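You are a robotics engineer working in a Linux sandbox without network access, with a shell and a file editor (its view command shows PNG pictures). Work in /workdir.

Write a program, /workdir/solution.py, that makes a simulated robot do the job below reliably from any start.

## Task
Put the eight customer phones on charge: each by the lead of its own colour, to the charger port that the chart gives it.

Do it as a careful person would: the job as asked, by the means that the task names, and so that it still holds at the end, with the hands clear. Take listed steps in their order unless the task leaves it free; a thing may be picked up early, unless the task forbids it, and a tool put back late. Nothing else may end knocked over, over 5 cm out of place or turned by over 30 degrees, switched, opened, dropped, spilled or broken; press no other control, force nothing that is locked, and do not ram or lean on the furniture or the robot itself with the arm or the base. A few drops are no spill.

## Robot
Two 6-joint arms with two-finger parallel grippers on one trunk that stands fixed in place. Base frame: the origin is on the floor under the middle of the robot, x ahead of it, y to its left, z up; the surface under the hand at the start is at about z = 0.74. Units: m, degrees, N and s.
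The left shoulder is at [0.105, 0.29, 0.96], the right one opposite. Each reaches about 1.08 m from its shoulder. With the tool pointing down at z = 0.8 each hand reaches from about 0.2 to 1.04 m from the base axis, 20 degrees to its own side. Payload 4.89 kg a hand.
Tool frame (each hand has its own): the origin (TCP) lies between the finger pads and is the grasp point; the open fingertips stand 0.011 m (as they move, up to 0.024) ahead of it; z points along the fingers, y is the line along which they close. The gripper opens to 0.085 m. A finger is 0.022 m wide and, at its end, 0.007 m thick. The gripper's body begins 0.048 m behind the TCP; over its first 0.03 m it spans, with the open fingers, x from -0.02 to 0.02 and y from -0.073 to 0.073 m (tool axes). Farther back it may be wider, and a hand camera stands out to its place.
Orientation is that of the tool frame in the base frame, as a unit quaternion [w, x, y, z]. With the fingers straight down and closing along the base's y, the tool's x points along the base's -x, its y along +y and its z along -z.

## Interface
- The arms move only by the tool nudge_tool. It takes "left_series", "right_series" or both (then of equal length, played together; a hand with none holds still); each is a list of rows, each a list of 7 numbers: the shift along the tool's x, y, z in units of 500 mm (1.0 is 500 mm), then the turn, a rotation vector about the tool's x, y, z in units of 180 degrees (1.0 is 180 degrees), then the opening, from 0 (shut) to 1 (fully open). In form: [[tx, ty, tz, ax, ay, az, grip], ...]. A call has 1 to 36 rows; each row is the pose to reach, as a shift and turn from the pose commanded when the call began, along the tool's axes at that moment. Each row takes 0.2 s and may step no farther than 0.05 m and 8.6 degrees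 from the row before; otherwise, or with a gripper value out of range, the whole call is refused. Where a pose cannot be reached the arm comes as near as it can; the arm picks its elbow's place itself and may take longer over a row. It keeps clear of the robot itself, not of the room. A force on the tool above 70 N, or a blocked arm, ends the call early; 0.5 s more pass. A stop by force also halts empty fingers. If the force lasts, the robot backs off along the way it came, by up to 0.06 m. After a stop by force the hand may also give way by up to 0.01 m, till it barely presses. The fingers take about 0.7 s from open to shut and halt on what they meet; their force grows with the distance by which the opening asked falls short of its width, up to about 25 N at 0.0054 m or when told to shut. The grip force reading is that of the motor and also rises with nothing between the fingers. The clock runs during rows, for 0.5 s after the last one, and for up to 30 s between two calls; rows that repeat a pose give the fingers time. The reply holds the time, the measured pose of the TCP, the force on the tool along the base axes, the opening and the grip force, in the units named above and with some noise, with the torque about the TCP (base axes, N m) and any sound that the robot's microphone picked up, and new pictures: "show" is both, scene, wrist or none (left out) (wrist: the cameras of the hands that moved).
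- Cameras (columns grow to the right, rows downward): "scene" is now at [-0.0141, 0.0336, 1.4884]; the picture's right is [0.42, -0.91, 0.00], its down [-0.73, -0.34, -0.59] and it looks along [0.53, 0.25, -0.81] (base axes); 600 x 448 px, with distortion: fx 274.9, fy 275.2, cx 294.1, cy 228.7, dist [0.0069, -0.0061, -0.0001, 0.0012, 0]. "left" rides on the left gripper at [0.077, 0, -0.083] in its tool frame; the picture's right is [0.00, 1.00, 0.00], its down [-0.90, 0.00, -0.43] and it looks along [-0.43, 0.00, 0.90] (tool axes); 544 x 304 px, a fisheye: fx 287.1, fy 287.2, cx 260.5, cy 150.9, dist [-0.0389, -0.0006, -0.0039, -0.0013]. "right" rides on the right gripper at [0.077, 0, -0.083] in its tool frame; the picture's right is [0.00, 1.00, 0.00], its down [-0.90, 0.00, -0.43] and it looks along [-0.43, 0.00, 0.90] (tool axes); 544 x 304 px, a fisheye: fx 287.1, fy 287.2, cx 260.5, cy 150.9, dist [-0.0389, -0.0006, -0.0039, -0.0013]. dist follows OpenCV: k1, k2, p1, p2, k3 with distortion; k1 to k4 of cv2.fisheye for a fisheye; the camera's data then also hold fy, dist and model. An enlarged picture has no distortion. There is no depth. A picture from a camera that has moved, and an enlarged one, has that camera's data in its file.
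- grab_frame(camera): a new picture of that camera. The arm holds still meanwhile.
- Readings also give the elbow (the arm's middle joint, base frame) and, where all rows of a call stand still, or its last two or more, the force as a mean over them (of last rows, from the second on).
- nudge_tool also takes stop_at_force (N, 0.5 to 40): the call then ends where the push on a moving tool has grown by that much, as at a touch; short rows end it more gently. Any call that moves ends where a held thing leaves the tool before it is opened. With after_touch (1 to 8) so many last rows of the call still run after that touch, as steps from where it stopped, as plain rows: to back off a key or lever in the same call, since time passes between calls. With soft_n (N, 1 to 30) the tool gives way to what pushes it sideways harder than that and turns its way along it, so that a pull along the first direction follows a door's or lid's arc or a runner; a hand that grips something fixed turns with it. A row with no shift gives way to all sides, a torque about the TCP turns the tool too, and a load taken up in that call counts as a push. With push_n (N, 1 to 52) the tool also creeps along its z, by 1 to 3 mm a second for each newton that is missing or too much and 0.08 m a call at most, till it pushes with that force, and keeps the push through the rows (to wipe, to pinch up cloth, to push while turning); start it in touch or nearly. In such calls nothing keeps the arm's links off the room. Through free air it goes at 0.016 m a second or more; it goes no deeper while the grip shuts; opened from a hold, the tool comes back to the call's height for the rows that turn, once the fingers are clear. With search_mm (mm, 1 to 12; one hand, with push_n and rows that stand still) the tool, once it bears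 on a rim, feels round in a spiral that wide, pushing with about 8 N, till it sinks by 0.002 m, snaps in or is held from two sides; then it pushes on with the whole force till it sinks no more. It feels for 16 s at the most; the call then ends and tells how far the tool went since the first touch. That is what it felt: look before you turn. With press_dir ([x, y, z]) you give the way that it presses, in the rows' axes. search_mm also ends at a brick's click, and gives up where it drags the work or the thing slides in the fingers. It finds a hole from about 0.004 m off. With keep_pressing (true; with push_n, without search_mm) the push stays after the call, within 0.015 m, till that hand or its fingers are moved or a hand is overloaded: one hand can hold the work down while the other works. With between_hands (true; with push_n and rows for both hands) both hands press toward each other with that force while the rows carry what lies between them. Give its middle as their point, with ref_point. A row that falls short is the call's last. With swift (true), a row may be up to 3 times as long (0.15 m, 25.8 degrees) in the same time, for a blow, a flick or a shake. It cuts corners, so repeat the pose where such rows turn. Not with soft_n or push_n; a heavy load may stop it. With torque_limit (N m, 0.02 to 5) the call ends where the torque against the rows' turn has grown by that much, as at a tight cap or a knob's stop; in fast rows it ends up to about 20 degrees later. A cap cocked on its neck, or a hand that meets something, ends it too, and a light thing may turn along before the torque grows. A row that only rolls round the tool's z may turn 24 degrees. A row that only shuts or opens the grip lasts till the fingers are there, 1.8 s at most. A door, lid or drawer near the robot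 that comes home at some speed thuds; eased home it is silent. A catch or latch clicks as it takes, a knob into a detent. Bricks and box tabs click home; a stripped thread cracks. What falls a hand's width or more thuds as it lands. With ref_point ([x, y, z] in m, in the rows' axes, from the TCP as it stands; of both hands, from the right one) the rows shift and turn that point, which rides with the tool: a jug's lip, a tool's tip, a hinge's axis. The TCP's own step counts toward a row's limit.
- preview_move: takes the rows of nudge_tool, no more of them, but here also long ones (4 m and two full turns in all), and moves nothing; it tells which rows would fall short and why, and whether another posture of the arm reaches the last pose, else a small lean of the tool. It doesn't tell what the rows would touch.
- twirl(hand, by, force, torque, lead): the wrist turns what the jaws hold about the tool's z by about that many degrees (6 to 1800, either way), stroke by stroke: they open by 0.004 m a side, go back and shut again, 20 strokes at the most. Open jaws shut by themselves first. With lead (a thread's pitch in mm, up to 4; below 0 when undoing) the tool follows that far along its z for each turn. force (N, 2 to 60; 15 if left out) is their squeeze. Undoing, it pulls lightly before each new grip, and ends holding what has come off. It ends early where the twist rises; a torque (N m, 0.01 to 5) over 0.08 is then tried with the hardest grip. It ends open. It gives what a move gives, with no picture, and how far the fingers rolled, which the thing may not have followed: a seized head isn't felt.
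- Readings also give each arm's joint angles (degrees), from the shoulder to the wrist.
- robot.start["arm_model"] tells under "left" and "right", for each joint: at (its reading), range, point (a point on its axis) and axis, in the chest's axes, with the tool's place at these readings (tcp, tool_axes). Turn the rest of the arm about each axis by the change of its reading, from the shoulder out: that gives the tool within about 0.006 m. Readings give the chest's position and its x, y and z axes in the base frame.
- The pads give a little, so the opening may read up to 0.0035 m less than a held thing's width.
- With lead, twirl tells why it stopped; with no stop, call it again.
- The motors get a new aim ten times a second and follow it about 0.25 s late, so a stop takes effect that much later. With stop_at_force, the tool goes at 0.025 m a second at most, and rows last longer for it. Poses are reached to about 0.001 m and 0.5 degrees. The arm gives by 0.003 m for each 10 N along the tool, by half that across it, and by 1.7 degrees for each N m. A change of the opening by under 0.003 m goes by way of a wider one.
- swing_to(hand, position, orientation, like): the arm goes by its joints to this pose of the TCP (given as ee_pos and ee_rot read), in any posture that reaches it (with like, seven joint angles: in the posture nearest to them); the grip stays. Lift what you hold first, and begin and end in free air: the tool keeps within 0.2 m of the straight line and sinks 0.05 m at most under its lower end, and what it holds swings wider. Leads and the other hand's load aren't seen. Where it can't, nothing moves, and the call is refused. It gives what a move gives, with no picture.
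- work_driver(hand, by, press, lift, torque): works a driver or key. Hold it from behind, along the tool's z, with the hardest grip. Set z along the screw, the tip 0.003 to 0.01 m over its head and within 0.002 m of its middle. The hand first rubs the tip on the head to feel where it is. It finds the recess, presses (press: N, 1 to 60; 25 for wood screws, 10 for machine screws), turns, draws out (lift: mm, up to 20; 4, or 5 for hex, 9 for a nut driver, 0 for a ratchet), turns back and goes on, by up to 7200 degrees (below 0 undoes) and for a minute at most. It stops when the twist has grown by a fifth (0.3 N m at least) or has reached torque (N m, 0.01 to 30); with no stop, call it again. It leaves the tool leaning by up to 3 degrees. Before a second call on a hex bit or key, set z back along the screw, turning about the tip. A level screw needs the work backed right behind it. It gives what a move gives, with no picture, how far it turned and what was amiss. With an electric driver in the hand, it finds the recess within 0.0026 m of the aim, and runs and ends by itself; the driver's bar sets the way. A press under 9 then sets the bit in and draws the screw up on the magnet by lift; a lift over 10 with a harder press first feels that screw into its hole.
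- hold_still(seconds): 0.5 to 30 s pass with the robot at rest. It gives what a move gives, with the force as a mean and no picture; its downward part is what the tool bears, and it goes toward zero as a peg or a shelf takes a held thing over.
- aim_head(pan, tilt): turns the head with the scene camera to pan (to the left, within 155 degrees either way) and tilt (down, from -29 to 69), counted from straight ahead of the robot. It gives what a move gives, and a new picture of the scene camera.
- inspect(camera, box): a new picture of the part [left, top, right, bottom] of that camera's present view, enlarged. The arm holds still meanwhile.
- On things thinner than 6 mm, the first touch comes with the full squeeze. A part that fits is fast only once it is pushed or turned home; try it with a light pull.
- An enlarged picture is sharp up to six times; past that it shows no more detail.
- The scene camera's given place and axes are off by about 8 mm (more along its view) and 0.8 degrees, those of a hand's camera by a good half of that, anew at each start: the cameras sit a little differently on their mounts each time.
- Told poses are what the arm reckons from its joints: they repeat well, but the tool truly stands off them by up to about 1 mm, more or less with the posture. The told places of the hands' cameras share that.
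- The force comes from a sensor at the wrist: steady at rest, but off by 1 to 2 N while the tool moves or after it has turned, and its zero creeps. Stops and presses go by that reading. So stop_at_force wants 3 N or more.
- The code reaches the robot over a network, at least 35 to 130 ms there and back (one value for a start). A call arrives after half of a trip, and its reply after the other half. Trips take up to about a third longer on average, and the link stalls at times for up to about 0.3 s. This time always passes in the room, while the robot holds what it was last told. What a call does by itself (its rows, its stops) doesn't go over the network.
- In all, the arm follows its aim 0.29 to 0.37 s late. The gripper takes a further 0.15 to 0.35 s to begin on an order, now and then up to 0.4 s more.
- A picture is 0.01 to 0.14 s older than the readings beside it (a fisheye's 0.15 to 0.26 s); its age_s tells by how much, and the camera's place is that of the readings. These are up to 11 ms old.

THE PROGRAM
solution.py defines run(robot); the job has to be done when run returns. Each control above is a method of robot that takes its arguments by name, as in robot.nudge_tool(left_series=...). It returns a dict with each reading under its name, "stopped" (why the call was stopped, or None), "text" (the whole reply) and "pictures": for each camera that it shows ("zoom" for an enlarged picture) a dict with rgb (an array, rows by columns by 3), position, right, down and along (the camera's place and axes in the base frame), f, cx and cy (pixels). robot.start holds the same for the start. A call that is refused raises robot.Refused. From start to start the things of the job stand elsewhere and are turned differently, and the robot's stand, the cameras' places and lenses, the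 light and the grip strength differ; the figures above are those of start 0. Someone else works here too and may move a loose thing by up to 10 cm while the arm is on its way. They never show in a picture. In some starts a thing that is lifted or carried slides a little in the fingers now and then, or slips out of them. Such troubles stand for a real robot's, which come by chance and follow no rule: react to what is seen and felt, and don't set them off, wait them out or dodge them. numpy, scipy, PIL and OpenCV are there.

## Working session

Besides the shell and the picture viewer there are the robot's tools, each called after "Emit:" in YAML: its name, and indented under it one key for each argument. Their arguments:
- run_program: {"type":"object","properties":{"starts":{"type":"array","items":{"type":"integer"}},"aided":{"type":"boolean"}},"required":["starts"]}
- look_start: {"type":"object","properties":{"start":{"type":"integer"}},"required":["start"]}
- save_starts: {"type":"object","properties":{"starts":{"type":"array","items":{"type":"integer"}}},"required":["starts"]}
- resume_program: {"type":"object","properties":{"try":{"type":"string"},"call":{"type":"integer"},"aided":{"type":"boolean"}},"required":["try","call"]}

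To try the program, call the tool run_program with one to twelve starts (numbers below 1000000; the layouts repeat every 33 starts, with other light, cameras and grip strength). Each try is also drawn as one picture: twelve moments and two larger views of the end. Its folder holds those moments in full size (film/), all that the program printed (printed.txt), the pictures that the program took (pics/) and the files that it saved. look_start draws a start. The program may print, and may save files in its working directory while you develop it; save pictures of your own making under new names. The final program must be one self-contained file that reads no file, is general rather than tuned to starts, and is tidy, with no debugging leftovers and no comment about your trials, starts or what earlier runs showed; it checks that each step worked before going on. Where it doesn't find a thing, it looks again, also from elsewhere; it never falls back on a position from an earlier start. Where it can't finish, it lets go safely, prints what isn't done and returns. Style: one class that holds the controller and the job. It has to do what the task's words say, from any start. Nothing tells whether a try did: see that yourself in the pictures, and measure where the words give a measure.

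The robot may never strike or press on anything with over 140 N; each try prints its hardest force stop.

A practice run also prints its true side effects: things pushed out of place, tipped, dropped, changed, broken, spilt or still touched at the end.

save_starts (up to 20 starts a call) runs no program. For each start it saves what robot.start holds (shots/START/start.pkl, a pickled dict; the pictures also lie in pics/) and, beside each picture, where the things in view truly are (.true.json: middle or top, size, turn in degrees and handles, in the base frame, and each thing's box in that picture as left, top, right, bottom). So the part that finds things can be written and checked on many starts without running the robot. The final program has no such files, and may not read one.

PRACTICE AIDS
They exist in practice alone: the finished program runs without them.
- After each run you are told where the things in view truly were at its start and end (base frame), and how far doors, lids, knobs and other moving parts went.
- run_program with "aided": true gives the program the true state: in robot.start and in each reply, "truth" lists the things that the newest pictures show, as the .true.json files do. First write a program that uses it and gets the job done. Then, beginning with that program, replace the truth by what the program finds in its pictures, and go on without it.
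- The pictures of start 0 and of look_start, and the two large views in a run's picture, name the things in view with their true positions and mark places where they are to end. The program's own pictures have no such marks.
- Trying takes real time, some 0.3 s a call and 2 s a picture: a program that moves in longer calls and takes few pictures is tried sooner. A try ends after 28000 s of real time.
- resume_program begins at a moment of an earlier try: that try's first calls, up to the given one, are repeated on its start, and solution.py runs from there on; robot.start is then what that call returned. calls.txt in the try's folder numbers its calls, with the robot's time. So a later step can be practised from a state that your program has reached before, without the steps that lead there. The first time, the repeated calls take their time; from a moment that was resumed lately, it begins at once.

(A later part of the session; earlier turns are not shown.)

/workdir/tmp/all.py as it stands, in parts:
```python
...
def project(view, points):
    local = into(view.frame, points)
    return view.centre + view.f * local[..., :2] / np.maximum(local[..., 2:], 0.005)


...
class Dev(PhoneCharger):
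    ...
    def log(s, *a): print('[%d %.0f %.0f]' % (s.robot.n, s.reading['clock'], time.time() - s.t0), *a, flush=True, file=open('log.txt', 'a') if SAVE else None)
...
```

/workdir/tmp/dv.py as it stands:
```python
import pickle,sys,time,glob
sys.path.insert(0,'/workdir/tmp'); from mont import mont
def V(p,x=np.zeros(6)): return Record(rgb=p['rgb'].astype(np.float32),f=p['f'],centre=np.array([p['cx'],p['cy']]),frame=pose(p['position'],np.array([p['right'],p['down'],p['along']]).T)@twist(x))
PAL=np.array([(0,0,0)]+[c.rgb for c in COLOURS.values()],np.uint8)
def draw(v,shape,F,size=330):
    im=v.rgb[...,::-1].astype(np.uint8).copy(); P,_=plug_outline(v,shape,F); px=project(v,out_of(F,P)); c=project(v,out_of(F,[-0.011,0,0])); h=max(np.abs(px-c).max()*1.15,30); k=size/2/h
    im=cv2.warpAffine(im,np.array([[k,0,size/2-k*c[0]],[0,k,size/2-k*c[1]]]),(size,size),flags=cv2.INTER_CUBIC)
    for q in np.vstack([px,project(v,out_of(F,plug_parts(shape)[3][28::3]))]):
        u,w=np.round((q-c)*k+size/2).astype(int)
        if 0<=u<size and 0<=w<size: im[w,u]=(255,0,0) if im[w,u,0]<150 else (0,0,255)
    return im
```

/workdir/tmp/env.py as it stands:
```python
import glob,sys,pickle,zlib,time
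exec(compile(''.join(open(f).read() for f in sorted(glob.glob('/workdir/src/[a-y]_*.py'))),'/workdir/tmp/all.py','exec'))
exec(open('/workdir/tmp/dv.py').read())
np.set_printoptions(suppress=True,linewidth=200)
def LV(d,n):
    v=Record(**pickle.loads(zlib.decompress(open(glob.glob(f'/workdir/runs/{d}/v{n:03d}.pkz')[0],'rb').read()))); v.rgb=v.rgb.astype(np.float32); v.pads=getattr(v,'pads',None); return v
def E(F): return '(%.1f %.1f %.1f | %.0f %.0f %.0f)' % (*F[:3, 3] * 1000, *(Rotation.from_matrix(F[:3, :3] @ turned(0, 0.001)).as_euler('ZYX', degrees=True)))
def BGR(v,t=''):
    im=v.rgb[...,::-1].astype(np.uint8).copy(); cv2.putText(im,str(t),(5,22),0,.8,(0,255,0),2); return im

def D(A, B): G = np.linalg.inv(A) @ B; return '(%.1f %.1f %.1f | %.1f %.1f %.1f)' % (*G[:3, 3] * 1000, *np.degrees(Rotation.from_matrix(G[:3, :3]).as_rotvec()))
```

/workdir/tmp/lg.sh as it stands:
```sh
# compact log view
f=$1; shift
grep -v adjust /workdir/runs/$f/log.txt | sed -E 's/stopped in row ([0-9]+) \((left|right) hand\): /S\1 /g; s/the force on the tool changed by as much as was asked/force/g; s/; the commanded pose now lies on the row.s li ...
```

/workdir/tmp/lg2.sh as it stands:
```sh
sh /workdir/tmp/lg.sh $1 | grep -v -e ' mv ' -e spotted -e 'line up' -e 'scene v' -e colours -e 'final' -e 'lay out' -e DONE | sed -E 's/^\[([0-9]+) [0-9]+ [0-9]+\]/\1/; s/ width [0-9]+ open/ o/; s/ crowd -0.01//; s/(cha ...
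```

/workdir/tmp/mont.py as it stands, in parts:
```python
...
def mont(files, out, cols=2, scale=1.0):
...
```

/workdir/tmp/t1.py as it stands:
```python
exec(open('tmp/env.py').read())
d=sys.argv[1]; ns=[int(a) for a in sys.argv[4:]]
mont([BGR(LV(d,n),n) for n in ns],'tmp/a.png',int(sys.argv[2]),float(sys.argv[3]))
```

```bash
cd /workdir; sh tmp/lg2.sh 010_start12
```

```text
14 calibrated left (627 354 740 | 0.0 0.0 -0.1) (0.5 0.7 8.0 | 0.5 0.1 -0.3) ; survey [-0.19 0. 0. ] 8
16 ===== red ; survey [-0.09 0.21 0. ] 9 ; survey [0.19 0.21 0. ] 10
24 m12 (211 105 4.3 | -92 0 -0) 0.90 ; GRIP d0 s72 x-1 o 31 short 0.1 skew -0 cost 7.6
36 m14 (-130 -43 4.3 | -66 9 0) 0.93 ; GRIP d1 s42 x-1 o 31 short 0.0 skew 0 cost 0.4 ; landing 190
42 hold v15 (-0.8 -0.9 -0.2 | 0.3 0.1 -4.8) 0.80 0.88 n25 ; PUSH True calls 2 (-1.3 -0.1 0.1 | 0.0 -0.2 -0.0) ; survey [-0.19 0.04 0. ] 16
52 m18 (-181 -28 3.6 | -171 14 0) 0.92 ; GRIP d1 s42 x1 o 27 short 0.0 skew 0 cost 0.3
57 hold v19 (0.1 -0.6 -0.7 | -0.5 -0.1 0.3) 0.91 0.91 n1 ; PUSH True calls 4 (0.2 0.4 2.3 | -1.3 2.6 0.3)
64 ===== blue
68 m22 (97 214 3.9 | -107 -0 -1) 0.95 ; GRIP d0 s90 x1 o 31 short 0.9 skew -1 cost 9.4
80 m24 (-247 -189 2.8 | -117 8 -2) 0.96 ; GRIP d1 s42 x1 o 31 short 0.0 skew -2 cost 0.6 ; landing 190
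85 hold v25 (-0.2 -0.5 1.1 | -1.4 -3.6 1.0) 0.65 0.92 n24 ; PUSH True calls 3 (0.8 0.3 -0.0 | 0.0 0.7 0.1) ; survey [-0.19 0.07 0. ] 26
96 m28 (-96 225 5.2 | 127 2 94) 0.79 ; GRIP d1 s72 x1 o 22 short 0.6 skew 94 cost 7.8
101 hold v29 (0.2 -0.2 1.4 | -2.9 -0.2 1.0) 0.69 0.80 n25 ; PUSH True calls 4 (0.2 -0.7 0.7 | 0.2 -0.2 -3.0)
108 ===== yellow
112 m32 (8.6 218 4.2 | -96 1 1) 0.94 ; GRIP d0 s90 x-1 o 31 short 0.3 skew 1 cost 7.7
124 m34 (-235 -20 4.1 | -91 6 0) 0.95 ; GRIP d1 s42 x-1 o 31 short 0.0 skew 0 cost 0.3 ; landing 190
130 hold v35 (-0.1 0.2 -0.3 | 0.3 -0.1 0.0) 0.91 0.91 n1 ; PUSH True calls 4 (1.9 1.3 0.4 | 1.3 2.6 0.5) ; survey [-0.19 -0.02 0. ] 36
142 m38 (-200 -65 5.4 | -178 12 -20) 0.91 ; GRIP d1 s42 x1 o 25 short 0.0 skew -20 cost 0.3
147 hold v39 (1.0 -0.3 -2.1 | -0.4 -1.3 -0.7) 0.61 0.85 n25 ; PUSH True calls 2 (-0.7 1.1 0.7 | -0.2 0.1 0.6)
152 ===== green
156 m42 (-102 85 3.0 | -59 1 -3) 0.89 ; GRIP d1 s42 x1 o 31 short 1.5 skew -3 cost 1.9 ; landing 180
161 hold v43 (-0.6 -0.8 0.6 | -0.1 -2.2 0.0) 0.93 0.93 n1 ; PUSH True calls 2 (-1.5 0.2 -0.3 | -0.2 0.2 0.3) ; survey [-0.19 0.05 0. ] 44
171 m46 (-205 53 4.4 | -172 -0 42) 0.90 ; GRIP d1 s58 x1 o 27 short 3.8 skew 35 cost 6.3
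175 hold v47 (-0.4 -2.3 -0.0 | 9.4 -0.8 -2.0) 0.60 0.80 n25 ; survey [-0.2 0.14 0. ] 48
185 m50 (-201 132 4.8 | 170 -0 42) 0.92 ; GRIP d1 s58 x1 o 27 short 3.4 skew 35 cost 6.3
189 hold v51 (0.1 -2.3 -0.1 | 9.6 -0.7 -1.5) 0.59 0.87 n25 ; survey [-0.22 0.09 0. ] 52
199 m54 (-206 76 4.8 | -173 -0 43) 0.93 ; GRIP d1 s58 x1 o 27 short 3.3 skew 36 cost 5.8
203 hold v55 (-0.8 -2.2 -0.0 | 7.7 -0.9 -1.6) 0.62 0.86 n25 ; survey [-0.2 0.13 0. ] 56
213 m58 (-203 129 4.5 | 171 -0 43) 0.90 ; GRIP d1 s58 x1 o 27 short 3.7 skew 36 cost 6.5
217 hold v59 (0.0 -2.2 0.1 | 8.9 -0.9 -1.7) 0.63 0.83 n25 ; survey [-0.22 0.09 0. ] 60
227 m62 (-208 76 4.3 | -174 -0 -138) 0.93 ; GRIP d1 s58 x1 o 27 short 3.9 skew -145 cost 6.3
231 hold v63 (0.4 2.2 0.0 | 9.0 0.7 1.9) 0.63 0.81 n25 ; survey [-0.2 0.13 0. ] 64
241 m66 (-202 130 5.0 | 171 -0 44) 0.87 ; GRIP d1 s50 x1 o 27 short 3.1 skew 37 cost 6.5
245 hold v67 (-0.4 -2.1 -0.3 | 8.4 -0.5 -1.0) 0.65 0.91 n9
247 hold v68 (0.2 0.3 -0.3 | -2.7 -0.4 -0.0) 0.97 0.97 n1 ; PUSH True calls 4 (-1.2 -0.7 -1.3 | -0.9 2.2 -1.8)
254 ===== white
258 m71 (-109 -135 4.2 | 89 0 -1) 0.89 ; GRIP d1 s42 x1 o 31 short 0.3 skew -1 cost 0.5 ; landing 190
263 hold v72 (0.5 -0.8 -0.4 | 1.6 -0.7 -0.4) 0.91 0.91 n1 ; PUSH True calls 3 (0.2 0.7 -0.2 | 0.2 1.6 -0.1) ; survey [-0.19 -0.11 0. ] 73
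274 m75 (-166 -113 4.5 | -177 -0 -42) 0.94 ; GRIP d1 s58 x1 o 21 crowd -0.00 short 3.6 skew -35 cost 5.2
278 hold v76 (0.0 0.1 -0.1 | -23 -1.4 1.6) 0.79 0.85 n25
280 hold v77 (0.2 0.1 0.1 | -0.2 -0.6 0.4) 0.87 0.87 n1 ; PUSH True calls 5 (2.0 -3.0 3.3 | 0.1 0.7 2.2)
288 ===== orange ; survey [-0.19 0. 0. ] 79 ; survey [-0.08 -0.24 0. ] 80
296 m82 (38 -167 3.4 | 83 0 -1) 0.93 ; GRIP d1 s42 x1 o 31 short 1.1 skew -1 cost 1.5 ; landing 190
302 hold v83 (-0.7 -1.1 1.2 | 3.6 -3.4 -0.3) 0.81 0.81 n25 ; PUSH True calls 3 (0.5 -0.0 -0.9 | -0.1 1.4 -0.1) ; survey [-0.19 -0.05 0. ] 84
313 m86 (-106 -139 3.2 | -170 15 44) 0.93 ; GRIP d1 s58 x1 o 25 short 0.0 skew 44 cost 1.2
318 hold v87 (-0.2 -0.5 0.3 | -0.8 -0.5 -0.2) 0.83 0.85 n25 ; PUSH True calls 3 (-1.5 0.6 -0.2 | 0.0 0.0 -0.2)
324 ===== purple ; survey [ 0.19 -0.23 0. ] 89
330 m91 (195 -120 3.0 | 89 0 -1) 0.88 ; GRIP d1 s42 x1 o 31 short 1.4 skew -1 cost 1.6 ; landing 190
336 hold v92 (-0.3 -0.5 0.5 | -4.7 -1.9 -1.2) 0.73 0.75 n25 ; PUSH True calls 3 (0.8 0.9 -1.1 | 0.1 1.7 0.1) ; survey [-0.19 -0.14 0. ] 93
347 m95 (-100 -158 6.0 | -166 0 57) 0.93 ; GRIP d0 s80 x1 o 25 short 2.7 skew 64 cost 10 ; survey [-0.22 -0.07 0. ] 96
360 m98 (-208 -62 5.6 | 177 7 95) 0.82 ; GRIP d1 s58 x1 o 23 short 0.0 skew 95 cost 6.0
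365 hold v99 (-0.6 -0.1 -0.1 | 17 1.6 -2.7) 0.63 0.74 n25
365 TROUBLE it has shifted in the fingers ; survey [-0.2 -0.19 0. ] 100
376 m102 (-71 -159 4.1 | -115 26 -2) 0.93 ; GRIP d1 s50 x1 o 27 short 0.0 skew -2 cost 0.8
381 hold v103 (0.4 -0.4 -0.8 | 0.8 1.3 0.3) 0.91 0.91 n1 ; PUSH True calls 4 (-1.4 0.2 0.4 | 0.1 2.9 0.1)
388 ===== pink
392 m106 (161 -206 3.5 | 132 0 -2) 0.88
396 m108 (161 -206 3.8 | 132 -0 -1) 0.91 ; GRIP d1 s65 x1 o 31 short 0.9 skew -1 cost 2.2 ; landing 190
402 hold v109 (1.1 -0.7 -0.0 | 1.4 -1.2 -2.5) 0.67 0.80 n25 ; PUSH True calls 3 (0.5 0.2 0.5 | 0.3 1.7 -0.4) ; survey [-0.19 -0.08 0. ] 110
413 m112 (-150 -103 5.7 | 179 0 125) 0.87 ; GRIP d1 s72 x1 o 25 short 2.9 skew 118 cost 6.7
417 hold v113 (0.0 0.0 0.0 | 0.0 -0.0 0.0) 0.58 0.71 n25
419 hold v114 (-0.1 -0.0 -0.1 | -18 0.5 0.1) 0.54 0.78 n25
419 TROUBLE it has shifted in the fingers ; survey [-0.2 -0.13 0. ] 115
430 m117 (-132 -118 6.0 | 172 -0 96) 0.80 ; GRIP d1 s65 x1 o 23 short 0.7 skew 96 cost 7.3
435 hold v118 (-0.6 1.2 0.7 | -5.0 -1.6 5.6) 0.80 0.85 n25 ; PUSH False calls 5 (-3.4 1.8 2.3 | 1.0 -0.5 -2.6)
442 hold v119 (0.0 0.0 0.0 | -0.0 0.0 0.0) 0.68 0.68 n25 ; PUSH False calls 5 (-3.2 0.6 -0.7 | 0.8 -0.5 -2.5)
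448 TROUBLE its plug did not go into the socket ; survey [-0.2 -0.13 0. ] 120
459 m122 (-144 -111 5.2 | 172 -0 104) 0.96 ; GRIP d1 s80 x1 o 23 short 3.4 skew 97 cost 9.9
464 hold v123 (0.1 0.3 0.7 | -4.7 -1.5 0.4) 0.80 0.82 n25 ; PUSH False calls 4 (-4.5 -4.3 -0.7 | 1.0 0.1 -0.3)
470 hold v124 (0.0 0.0 0.0 | -0.0 -0.0 -0.0) 0.61 0.61 n25 ; PUSH False calls 4 (-5.0 -0.6 -3.2 | 0.5 0.2 -0.7)
475 TROUBLE its plug did not go into the socket ; survey [-0.2 -0.14 0. ] 125
486 m127 (-145 -120 5.1 | 173 13 98) 0.92 ; GRIP d1 s58 x1 o 22 short 0.0 skew 91 cost 6.8
491 hold v128 (-1.4 -0.1 0.7 | 1.1 -0.4 -1.0) 0.90 0.90 n1 ; PUSH False calls 4 (-5.4 -2.0 -2.9 | -0.2 0.1 -0.6)
497 hold v129 (0.1 -0.4 0.4 | -6.8 -0.4 -1.1) 0.83 0.90 n11 ; PUSH False calls 4 (-4.4 -1.0 -2.6 | -0.9 0.5 -2.8)
502 TROUBLE its plug did not go into the socket ; survey [-0.2 -0.14 0. ] 130
513 m132 (-138 -113 5.9 | 166 6 97) 0.76 ; GRIP d1 s58 x1 o 23 short 0.0 skew 97 cost 6.0
518 hold v133 (0.3 -0.6 1.7 | -6.1 -0.1 -0.7) 0.45 0.92 n4 ; PUSH True calls 3 (-1.3 -1.3 0.1 | -0.1 -0.4 -1.8)
539 END seated 16 pics 143 real 2759 lay:grph lay:grph lay:grph lay:grph lay:grph lay:puph lay:puph lay:piph MISS:piph MISS:piph lay:piph MISS:piph MISS:piph lay:piph MISS:piph MISS:piph lay:piph
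```

```bash
cd /workdir; sh tmp/lg2.sh 010_start0
```

```text
14 calibrated left (527 204 740 | 0.0 0.0 -0.4) (1.6 4.6 -3.0 | -0.2 -0.2 0.3) ; survey [-0.19 0. 0. ] 8
16 ===== red ; survey [-0.09 0.21 0. ] 9 ; survey [0.19 0.21 0. ] 10
24 m12 (256 217 4.0 | -67 -0 -3) 0.94 ; GRIP None
28 m14 (256 216 9.2 | -67 -6 69) 0.50 ; GRIP None ; survey [0.21 0.28 0. ] 15
34 m17 (156 341 4.8 | 104 -2 89) 0.34 ; GRIP None ; GRIP cable left d0 s65 x1 o 18 crowd 0.00 short 0.0 skew 0 cost 8.2 ; survey [-0.09 0.14 0. ] 18 ; GRIP None
50 m20 (-104 143 3.7 | 84 1 0) 0.94 ; GRIP d0 s80 x-1 o 27 short 0.0 skew 0 cost 7.4 ; survey [-0.19 -0.09 0. ] 21
64 m23 (-187 -199 4.0 | -52 0 -3) 0.86 ; GRIP d1 s50 x1 o 31 short 0.8 skew -3 cost 1.3 ; landing 190
70 hold v24 (0.8 0.1 0.5 | 0.5 -2.3 0.5) 0.97 0.97 n1 ; PUSH True calls 4 (0.4 -0.1 1.6 | -1.7 2.0 -1.2) ; survey [-0.19 0.04 0. ] 25
82 m27 (-143 90 4.0 | 156 12 14) 0.91
84 m28 (-143 90 4.6 | 156 12 15) 0.87 ; GRIP d1 s58 x-1 o 27 short 0.0 skew 8 cost 0.9
88 hold v29 (0.6 -0.1 0.4 | -0.4 -0.9 0.1) 0.83 0.87 n25
91 hold v30 (-0.3 0.0 0.7 | 0.3 -2.7 0.4) 0.83 0.83 n25 ; PUSH True calls 3 (1.0 0.8 -0.2 | 0.3 0.6 0.3)
97 ===== blue
101 m33 (197 155 4.1 | -75 1 -1) 0.88
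103 m34 (197 155 4.1 | -75 1 -1) 0.89 ; GRIP None
107 m36 (197 155 4.2 | -76 3 -2) 0.89
109 m37 (197 155 4.1 | -75 1 -0) 0.81 ; GRIP None ; survey [0.23 0.21 0. ] 38
115 m40 (196 155 3.4 | -75 1 -2) 0.90 ; GRIP d0 s80 x-1 o 31 short 0.8 skew -2 cost 8.6
127 m42 (-112 -4.0 3.9 | -74 6 0) 0.81
131 m44 (-112 -3.6 3.2 | -74 6 1) 0.88 ; GRIP d1 s42 x1 o 31 short 0.0 skew 1 cost 0.5 ; landing 210
136 hold v45 (0.7 -0.2 0.9 | -0.2 -2.7 0.2) 0.94 0.94 n1 ; PUSH True calls 2 (-0.8 0.3 0.5 | -0.1 0.1 0.2) ; survey [-0.16 0.01 0. ] 46
146 m48 (-138 -20 4.1 | -150 25 8) 0.87 ; GRIP d1 s42 x1 o 27 short 0.0 skew 1 cost 0.7
151 hold v49 (-0.4 -0.2 -0.8 | 0.6 0.9 -0.3) 0.86 0.86 n1 ; PUSH True calls 2 (-0.7 0.2 0.4 | -0.1 0.4 0.3)
156 ===== yellow
160 m52 (54 201 4.4 | -127 -0 0) 0.94 ; GRIP d0 s90 x1 o 31 short 0.2 skew 0 cost 8.8
172 m54 (-215 54 5.1 | -131 18 -6) 0.89 ; GRIP d1 s42 x1 o 31 short 0.0 skew -6 cost 0.4 ; landing 190
177 hold v55 (0.3 -0.1 -0.7 | 1.1 -1.5 0.3) 0.89 0.89 n1 ; PUSH True calls 3 (0.2 0.5 -0.3 | 0.2 1.5 0.4) ; survey [-0.19 -0.02 0. ] 56
188 m58 (-175 -51 5.4 | -169 11 -27) 0.92 ; GRIP d1 s42 x1 o 25 short 0.0 skew -27 cost 0.3
193 hold v59 (-0.3 0.3 -1.4 | 1.1 -1.0 -0.5) 0.75 0.80 n25 ; PUSH True calls 2 (-0.4 -0.3 0.6 | 0.1 0.4 0.2)
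198 ===== green
202 m62 (-158 168 4.1 | -57 -1 -1) 0.92 ; GRIP d0 s90 x1 o 31 short 0.8 skew -1 cost 8.2
213 m64 (-121 1.5 2.8 | -100 5 2) 0.91 ; GRIP d1 s42 x1 o 31 short 0.2 skew 2 cost 0.7 ; landing 190
218 hold v65 (-0.9 0.0 1.8 | -1.2 -3.2 0.2) 0.95 0.95 n1 ; PUSH True calls 3 (0.6 0.5 -0.2 | -0.3 1.5 0.3) ; survey [-0.19 0.01 0. ] 66
229 m68 (-159 19 6.8 | -157 -1 86) 0.88 ; GRIP d1 s72 x1 o 22 short 0.2 skew 86 cost 7.5
234 hold v69 (-1.0 0.0 0.1 | 4.0 -0.4 1.0) 0.87 0.87 n1 ; PUSH True calls 4 (-0.5 0.8 0.8 | -1.2 0.0 -4.0)
241 ===== white
245 m72 (-166 -174 4.6 | 94 -0 1) 0.95 ; GRIP d0 s90 x1 o 31 short 0.2 skew 1 cost 7.5
256 m74 (-146 30 4.5 | 93 5 -1) 0.85 ; GRIP d1 s42 x1 o 31 short 0.0 skew -1 cost 0.2 ; landing 190
261 hold v75 (-0.0 -0.5 1.1 | 1.8 -3.8 -1.1) 0.88 0.88 n1 ; PUSH True calls 3 (1.1 0.6 -1.0 | -0.2 1.5 -0.1) ; survey [-0.19 -0.11 0. ] 76
272 m78 (-163 -82 5.4 | 170 -0 -42) 0.90 ; GRIP d1 s58 x1 o 27 short 2.9 skew -35 cost 4.4
276 hold v79 (-0.9 0.4 0.1 | -13 -0.2 1.1) 0.77 0.84 n25
278 hold v80 (-0.1 -0.1 0.0 | 5.9 -0.2 -0.7) 0.95 0.95 n1 ; PUSH True calls 2 (-0.4 0.5 0.8 | 0.1 0.1 0.4)
283 ===== orange
287 m83 (33 -167 4.4 | 54 1 0) 0.91 ; GRIP d1 s58 x-1 o 31 short 0.0 skew 0 cost 1.0 ; landing 190
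293 hold v84 (1.3 -0.1 0.2 | -0.6 -1.1 0.1) 0.92 0.92 n1 ; PUSH True calls 2 (0.2 -0.3 -0.2 | -0.1 0.1 0.0) ; survey [-0.19 -0.05 0. ] 85 ; survey [-0.19 0. 0. ] 86
305 m88 (-250 -6.4 4.9 | -175 7 -7) 0.88 ; GRIP d1 s50 x-1 o 24 short 0.0 skew -7 cost 1.0
310 hold v89 (-0.1 -0.9 0.3 | -0.4 -1.4 -4.8) 0.68 0.89 n13 ; PUSH False calls 6 (-3.2 -0.8 1.3 | 0.7 0.9 0.3)
318 hold v90 (2.5 -0.2 -0.2 | 1.6 -0.2 -0.3) 0.71 0.86 n25 ; PUSH True calls 2 (-0.2 0.3 -0.4 | 0.2 0.7 0.1)
323 ===== purple ; survey [-0.08 -0.24 0. ] 92 ; survey [ 0.19 -0.23 0. ] 93
331 m95 (195 -92 3.6 | 116 0 -1) 0.94 ; GRIP d1 s50 x1 o 31 short 0.9 skew -1 cost 1.5 ; landing 190
337 hold v96 (-0.2 -0.1 0.8 | 6.3 -3.3 -0.1) 0.81 0.91 n5 ; PUSH True calls 3 (0.5 0.2 -0.4 | -0.0 1.5 0.3) ; survey [-0.19 -0.14 0. ] 97
348 m99 (-197 -253 7.5 | -103 -6 16) 0.87 ; GRIP d1 s35 x1 o 27 short 0.8 skew 9 cost 1.3
352 hold v100 (0.1 -0.1 -1.0 | -0.8 2.7 -0.1) 0.88 0.88 n1
354 hold v101 (-0.1 -0.1 -0.2 | 0.0 -0.9 -0.0) 0.93 0.93 n1 ; PUSH True calls 4 (-0.8 1.4 -1.8 | -0.1 2.9 -1.0)
361 ===== pink
365 m104 (184 -158 4.5 | 103 1 -0) 0.94 ; GRIP d1 s50 x-1 o 31 short 0.0 skew -0 cost 0.7 ; landing 190
371 hold v105 (0.9 -0.0 0.5 | 0.1 -1.0 0.3) 0.92 0.92 n1 ; PUSH True calls 3 (1.6 0.2 -0.4 | 0.3 2.0 0.2) ; survey [-0.19 -0.08 0. ] 106
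382 m108 (-238 -21 5.7 | -178 -0 -41) 0.88 ; GRIP d1 s58 x-1 o 27 short 2.4 skew -34 cost 3.9
386 hold v109 (-1.5 0.1 0.5 | -3.3 -1.4 0.3) 0.81 0.94 n8
388 hold v110 (-0.1 -0.4 -0.2 | -1.0 -0.1 -0.6) 0.83 0.85 n25 ; PUSH True calls 4 (-1.4 0.2 2.4 | -0.1 4.3 4.0)
410 END seated 16 pics 120 real 1658 CABLE:rech lay:reca lay:reph MISS:orph
```

```bash
cd /workdir; cat > tmp/lg3.sh <<'EOF'
sh /workdir/tmp/lg.sh $1 | awk -v a=$2 -v b=$3 '{n=substr($1,2)+0; if(n>=a&&n<=b)print}' | sed -E 's/^\[([0-9]+) ([0-9]+) [0-9]+\]/\1 \2/'
EOF
sh tmp/lg3.sh 010_start5 153 159; sh tmp/lg3.sh 010_start5 391 399;  sh tmp/lg3.sh 010_start5 58 72; sh tmp/lg3.sh 010_start5 192 205; sh tmp/lg3.sh 010_start1 84 89
```

```text
153 289 mv l 19 (105.8 4.4 190.3 | 85 -42 -0) err [-0.2 -0.3 0.4] F [ 1.2 0.5 -4.8] w 10.3 
154 289 hold v42 (-0.2 -0.3 -0.2 | -0.3 -0.3 -1.4) 0.90 0.90 n1
155 291 mv l 5 (108.7 34.4 160.8 | 85 -44 -0) err [-0.1 0.2 0.9] F [ 0.9 1.2 -4.1] w 10.3 
156 294 mv l 14 (108.4 33.5 150.6 | 85 -44 -0) err [-0.4 -0.5 15.2] F [0.7 0.3 0.6] w 10.3 S10 force
157 296 mv l 9 (109.5 33.1 150.3 | 85 -44 0) err [ 1.1 -0.4 14. ] F [-0.8 -0.2 5.1] w 10.3 heard: snap S9 force
157 296 PUSH True calls 3 (-2.1 -0.6 1.0 | -0.1 0.1 0.5)
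158 298 mv l 1 (109.3 33.2 150.9 | 85 -44 0) err [-0.2 0.1 0.6] F [-0.9 -0.1 2.5] w 18.0 
159 300 mv l 3 (106.1 6.2 177.5 | 85 -43 0) err [-1. 0.8 -1.6] F [-0.1 -0.3 -0.3] w 18.0 
159 300 DONE yellow
391 720 mv l 22 (113.9 -102.3 186.4 | 94 -58 -0) err [ 0. -0.2 -0.5] F [ 0. 1.4 -6.2] w 9.2 
392 720 hold v100 (1.4 -0.4 0.4 | -2.8 -0.6 0.3) 0.87 0.87 n1
393 722 mv l 5 (110.7 -73.1 158.0 | 92 -59 -1) err [-0.2 -0.7 -0.6] F [ 0.2 1.6 -5.6] w 9.2 
394 724 mv l 13 (111.3 -72.1 155.5 | 92 -59 -1) err [ 0.2 -0.2 19.7] F [-0.4 -0.1 1. ] w 9.2 S7 force
395 725 mv l 1 (110.3 -72.7 156.6 | 92 -59 -0) err [-0.6 -0.3 -0.5] F [ 0.1 -0.6 -0.4] w 9.2 
396 742 mv l 3 (108.8 -64.9 147.1 | 90 -61 1) err [ -2.1 7.6 -10. ] F [ 3.1 -10.7 5. ] w 9.2 went: [-0.0026, 0.0077, -0.0063]
397 745 mv l 8 (109.9 -64.2 145.5 | 90 -61 1) err [ 1.1 0.7 11.1] F [-2. -2.9 1.3] w 9.2 heard: snap S8 force
397 745 PUSH True calls 5 (0.7 -7.2 -5.9 | 1.0 1.3 -2.2)
398 746 mv l 1 (109.7 -63.6 145.1 | 90 -61 1) err [-0.2 0.6 -0.4] F [ 0.1 0. -0.2] w 19.1 
399 747 mv l 3 (109.6 -99.3 164.9 | 90 -61 1) err [-0.7 -0.1 0.1] F [ 0.1 0.4 -0.5] w 19.1 
399 747 DONE orange
58 97 mv l 28 (155.3 115.5 188.6 | 175 -35 0) err [-1. 0.9 0.3] F [ 0.1 0.3 -7.2] w 8.4 
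59 97 hold v20 (1.3 0.3 0.0 | 14.6 1.3 -0.6) 0.71 0.82 n25
60 99 mv l 5 (125.2 122.9 177.9 | -173 -35 2) err [-0.4 0.6 -0.3] F [ 0.4 0.3 -7. ] w 8.4 
61 100 mv l 12 (125.3 123.0 177.1 | -173 -34 2) err [-0.6 1.2 19.8] F [ 0.2 -0.4 0.4] w 8.4 left hand out of reach, approached as far as the arm can: row 3 (row 3: joint 6 at its end (1 is at the shoulder); short by 0.003 m 
62 102 mv l 5 (124.6 123.8 196.1 | -173 -34 2) err [-1. 1.5 19.4] F [ 0.8 -0.1 -1. ] w 8.4 
63 120 mv l 3 (122.8 126.0 173.6 | -172 -35 3) err [-2.8 3.8 -3.1] F [ 0.1 -8. 7.9] w 8.8 left hand out of reach, approached as far as the arm can: row 1, 3 (row 1: joint 6 at its end (1 is at the shoulder); short by 0.004 m
63 120 PUSH False calls 4 (-4.6 -2.7 -3.1 | -0.3 -1.2 0.1)
64 121 mv l 6 (157.4 115.7 185.2 | 176 -35 -1) err [ 1.1 1.1 -3.1] F [-0.3 0.2 -0.2] w 8.4 
65 121 hold v21 (-0.1 0.4 0.4 | -2.5 -0.4 0.8) 0.83 0.83 n25
66 123 mv l 5 (125.2 121.8 178.2 | -174 -35 1) err [-0.5 0.1 0.3] F [ 0.1 -0.3 0.1] w 8.4 
67 125 mv l 12 (126.3 122.0 174.7 | -174 -35 1) err [ 0.1 0.3 18.2] F [ 0.2 -0.2 1.6] w 8.4 S7 force
68 126 mv l 1 (125.2 121.8 175.8 | -174 -35 1) err [-0.5 0.1 -0.6] F [ 0.8 0. -1.1] w 8.4 
69 144 mv l 3 (127.8 123.3 171.4 | -173 -35 1) err [ 2.1 1.6 -5. ] F [-0.6 0. 5.9] w 8.4 left hand out of reach, approached as far as the arm can: row 3 (row 3: joint 6 at its end (1 is at the shoulder); short by 0.0 m and 0
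70 146 mv l 9 (128.2 123.3 167.8 | -173 -36 1) err [ 0.4 -0. 11.1] F [-1.2 -0.5 4. ] w 8.4 heard: snap S9 force
70 146 PUSH True calls 5 (0.8 2.3 -1.2 | -1.0 -0.2 -0.5)
71 148 mv l 1 (128.2 123.3 167.8 | -173 -36 1) err [0. 0. 0.] F [ 0. -0.2 0.3] w 16.5 
72 149 mv l 2 (150.8 127.2 199.2 | -174 -35 1) err [-0.5 0.2 -1.1] F [-0.5 -0.1 0. ] w 16.5 
72 149 DONE red
192 363 mv l 36 (-46.0 45.5 109.5 | -1 -35 -0) err [-0.2 0.2 0.2] F [-1.4 -1.6 4.3] w 17.2 
193 363 hold v51 (-0.9 -0.1 0.2 | -1.6 -1.8 0.3) 0.97 0.97 n1
194 364 mv l 4 (-16.7 45.0 100.3 | -2 -37 0) err [-0.3 -0.4 -0.1] F [-1.5 -0.6 5.7] w 17.2 
195 367 mv l 13 (-16.4 45.6 91.7 | -2 -37 0) err [-0.2 -0.1 14.7] F [-2. -0.9 -0.7] w 17.2 S9 force
196 369 mv l 9 (-16.7 45.5 91.5 | -3 -37 0) err [-0.3 -0.1 14.6] F [-3.1 -0.4 6.3] w 17.2 S9 force
197 370 mv l 2 (-16.4 45.7 98.4 | -2 -37 0) err [ 0. 0.3 -0.5] F [-0.2 -0.1 -0.6] w 17.2 
198 379 mv l 3 (-17.1 44.0 90.9 | -4 -38 4) err [-0.7 -1.4 -8. ] F [-1.2 1.1 3.2] w 17.2 went: [-0.0006, -0.0017, -0.0045] S3 sank
199 382 mv l 9 (-17.3 44.0 90.8 | -4 -38 4) err [-0.2 0. 14.3] F [-0.7 -1.2 2.2] w 17.2 S8 force
199 382 PUSH False calls 6 (-2.4 -0.1 0.0 | -0.6 1.8 -2.7)
200 383 mv l 5 (-45.7 45.8 107.9 | -0 -35 -0) err [ 0.1 0.4 -1.4] F [ 0.9 -0.6 -0.7] w 17.2 
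201 383 hold v52 (0.4 -0.1 -0.0 | -0.3 -1.0 -0.2) 0.93 0.93 n1
202 385 mv l 4 (-16.6 45.1 100.6 | -3 -37 0) err [ 0.3 -0.4 0.1] F [ 0. -0.4 0. ] w 17.2 
203 387 mv l 13 (-17.0 45.7 90.2 | -3 -38 0) err [ 0.2 -0.1 13.2] F [ 2.1 0.3 -6.9] w 17.2 S10 force
204 389 mv l 8 (-17.3 45.6 88.3 | -3 -39 0) err [-0.3 -0.1 11.2] F [-0.9 0.4 21.8] w 17.2 heard: snap
204 389 PUSH True calls 3 (0.5 -0.1 -0.1 | -0.1 0.9 -0.0)
205 391 mv l 1 (-17.5 45.6 88.6 | -2 -39 0) err [-0.5 -0.1 11.5] F [-0.6 0.2 0.3] w 24.4 
84 142 mv l 23 (140.1 77.7 190.1 | 127 -41 -1) err [ 0.2 -0.4 1.6] F [-1.2 3.4 -2. ] w 11.2 
85 142 hold v27 (0.4 -0.2 0.3 | 5.7 -1.5 0.1) 0.93 0.93 n1
86 144 mv l 5 (123.6 103.3 177.1 | 134 -43 -2) err [-0.4 0.1 0.2] F [ 0.2 3.7 -2.5] w 11.2 
87 146 mv l 12 (123.4 103.2 169.9 | 134 -43 -2) err [-0.9 -0. 14.4] F [-0.1 -0.2 -1.9] w 11.2 heard: snap S9 force
87 146 PUSH True calls 2 (-2.3 -0.6 -0.0 | -0.3 0.3 -0.0)
88 148 mv l 1 (123.4 103.2 170.3 | 134 -43 -2) err [0. 0. 0.4] F [-1. -1.1 0.1] w 20.9 
89 149 mv l 2 (135.6 88.2 191.8 | 134 -43 -2) err [-5.8 5.6 -7.3] F [-1.1 -0.4 -0.1] w 20.9 left hand out of reach, approached as far as the arm can: row 2 (row 2: joint 3 at its end (1 is at the shoulder); short by 0.012 m 
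89 149 DONE red
```

```bash
cd /workdir; grep final runs/010_start5/log.txt runs/010_start12/log.txt runs/010_start0/log.txt | awk '{print $1,$5,$6}' | tr '\n' ' '; python tmp/t1.py 010_start5 3 0.7 156 157 159 160 161 162
```

```text
runs/010_start5/log.txt:[611 scene v155 runs/010_start5/log.txt:[612 scene v156 runs/010_start5/log.txt:[613 scene v157 runs/010_start5/log.txt:[614 scene v158 runs/010_start5/log.txt:[615 scene v159 runs/010_start5/log.txt:[617 hand v160 runs/010_start5/log.txt:[619 hand v161 runs/010_start5/log.txt:[621 hand v162 runs/010_start12/log.txt:[526 scene v135 runs/010_start12/log.txt:[527 scene v136 runs/010_start12/log.txt:[528 scene v137 runs/010_start12/log.txt:[529 scene v138 runs/010_start12/log.txt:[530 scene v139 runs/010_start12/log.txt:[532 hand v140 runs/010_start12/log.txt:[534 hand v141 runs/010_start12/log.txt:[536 hand v142 runs/010_start12/log.txt:[538 hand v143 runs/010_start0/log.txt:[397 scene v112 runs/010_start0/log.txt:[398 scene v113 runs/010_start0/log.txt:[399 scene v114 runs/010_start0/log.txt:[400 scene v115 runs/010_start0/log.txt:[401 scene v116 runs/010_start0/log.txt:[403 hand v117 runs/010_start0/log.txt:[405 hand v118 runs/010_start0/log.txt:[407 hand v119 runs/010_start0/log.txt:[409 hand v120 
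```

View /workdir/tmp/a.png

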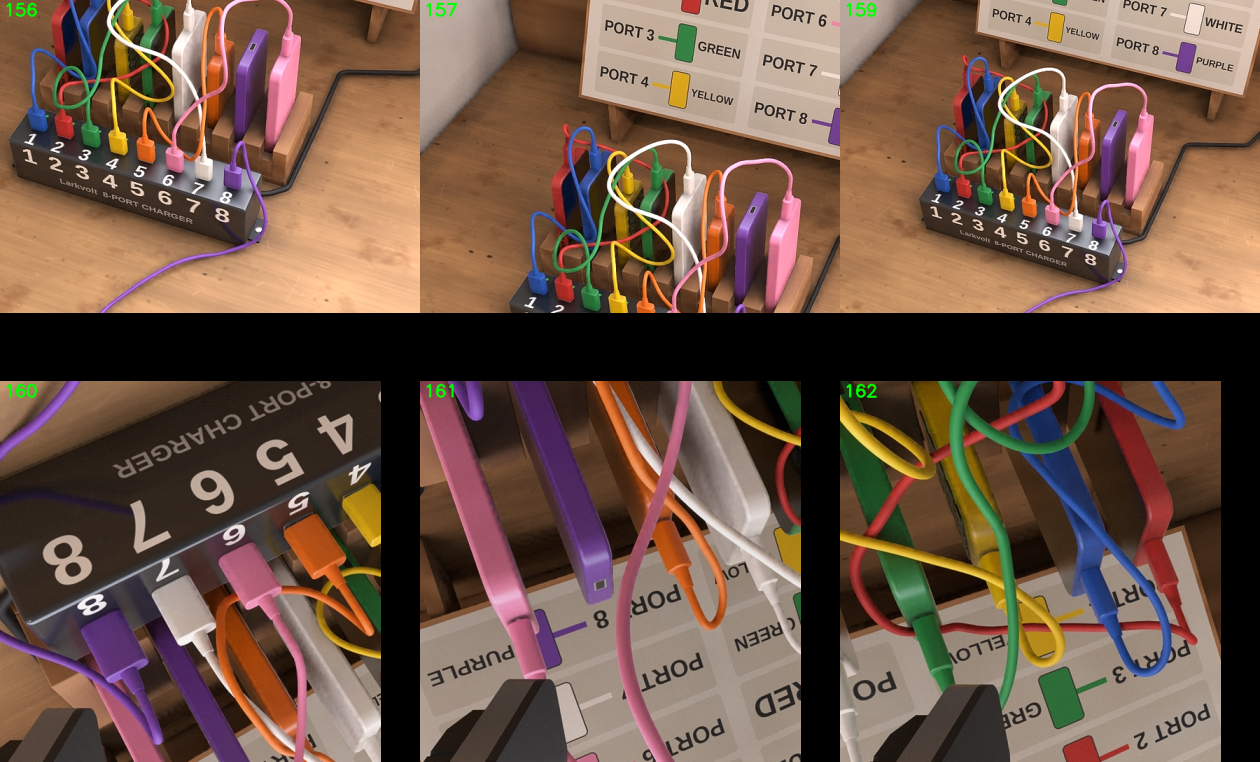

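```bash
cd /workdir; cat > tmp/t2.py <<'EOF'
exec(open('tmp/env.py').read())
ims=[]
for a in sys.argv[3:]:
    d,ns=a.split(':'); M=pickle.load(open(f'runs/{d}/marks.pkl','rb'))
    for n in map(int,ns.split(',')):
        m=[m for m in M if n in m[0]][-1]; v=LV(d,n); im=draw(v,Record(**m[1]),m[2],int(sys.argv[2])); cv2.putText(im,d[9:]+':%d'%n,(3,14),0,.5,(0,255,0),1); ims.append(im)
mont(ims,'tmp/a.png',int(sys.argv[1]),1)
EOF
python tmp/t2.py 5 280 010_start12:19,29,77,103,118,119,123,124,128,133 010_start5:100,57,21 010_start0:69,101,110,89 010_start1:144,159,116
```

```text
(no output)
```

View /workdir/tmp/a.png

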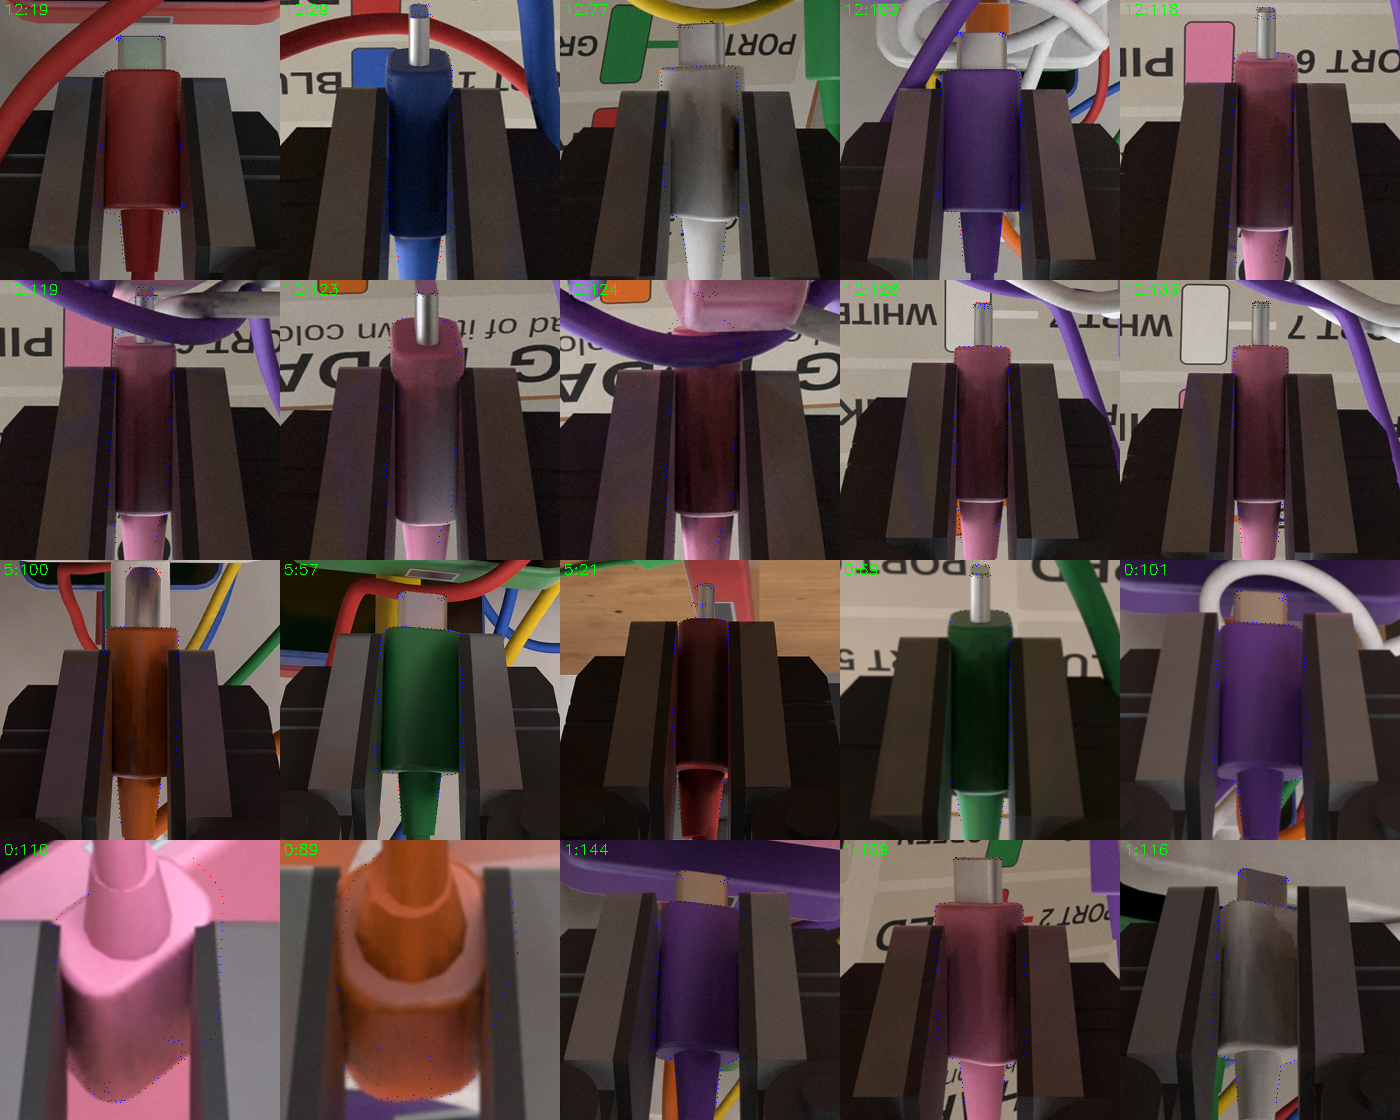

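```bash
cd /workdir; cat > tmp/t4.py <<'EOF'
exec(open('tmp/env.py').read())
import re
ims=[]; S=int(sys.argv[1])
for d in sys.argv[2:]:
    ns=[int(x) for x in re.findall(r'\] scene v(\d+)',open(f'runs/{d}/log.txt').read())]
    ns[-1]=[int(x) for x in re.findall(r'final scene v(\d+)',open(f'runs/{d}/log.txt').read())][-1]
    for n in ns[-1:]:
        v=LV(d,n); c=project(v,np.array([0.06,0,0.1])); h=0.19*v.f/np.linalg.norm(v.frame[:3,3]-[.06,0,.1]); k=S/2/h
        im=cv2.warpAffine(BGR(v),np.array([[k,0,S/2-k*c[0]],[0,k,S/2-k*c[1]]]),(S,S),flags=cv2.INTER_CUBIC); cv2.putText(im,d[9:]+':%d'%n,(3,14),0,.5,(0,255,0),1); ims.append(im)
mont(ims,'tmp/a.png',2,1)
EOF
python tmp/t4.py 560 010_start12 010_start0 010_start5 010_start1; python tmp/t1.py 010_start12 4 0.6 119 124 142 143; mv tmp/a.png tmp/b.png;  python tmp/t4.py 560 010_start12 010_start0 010_start5 010_start1
```

```text
(no output)
```

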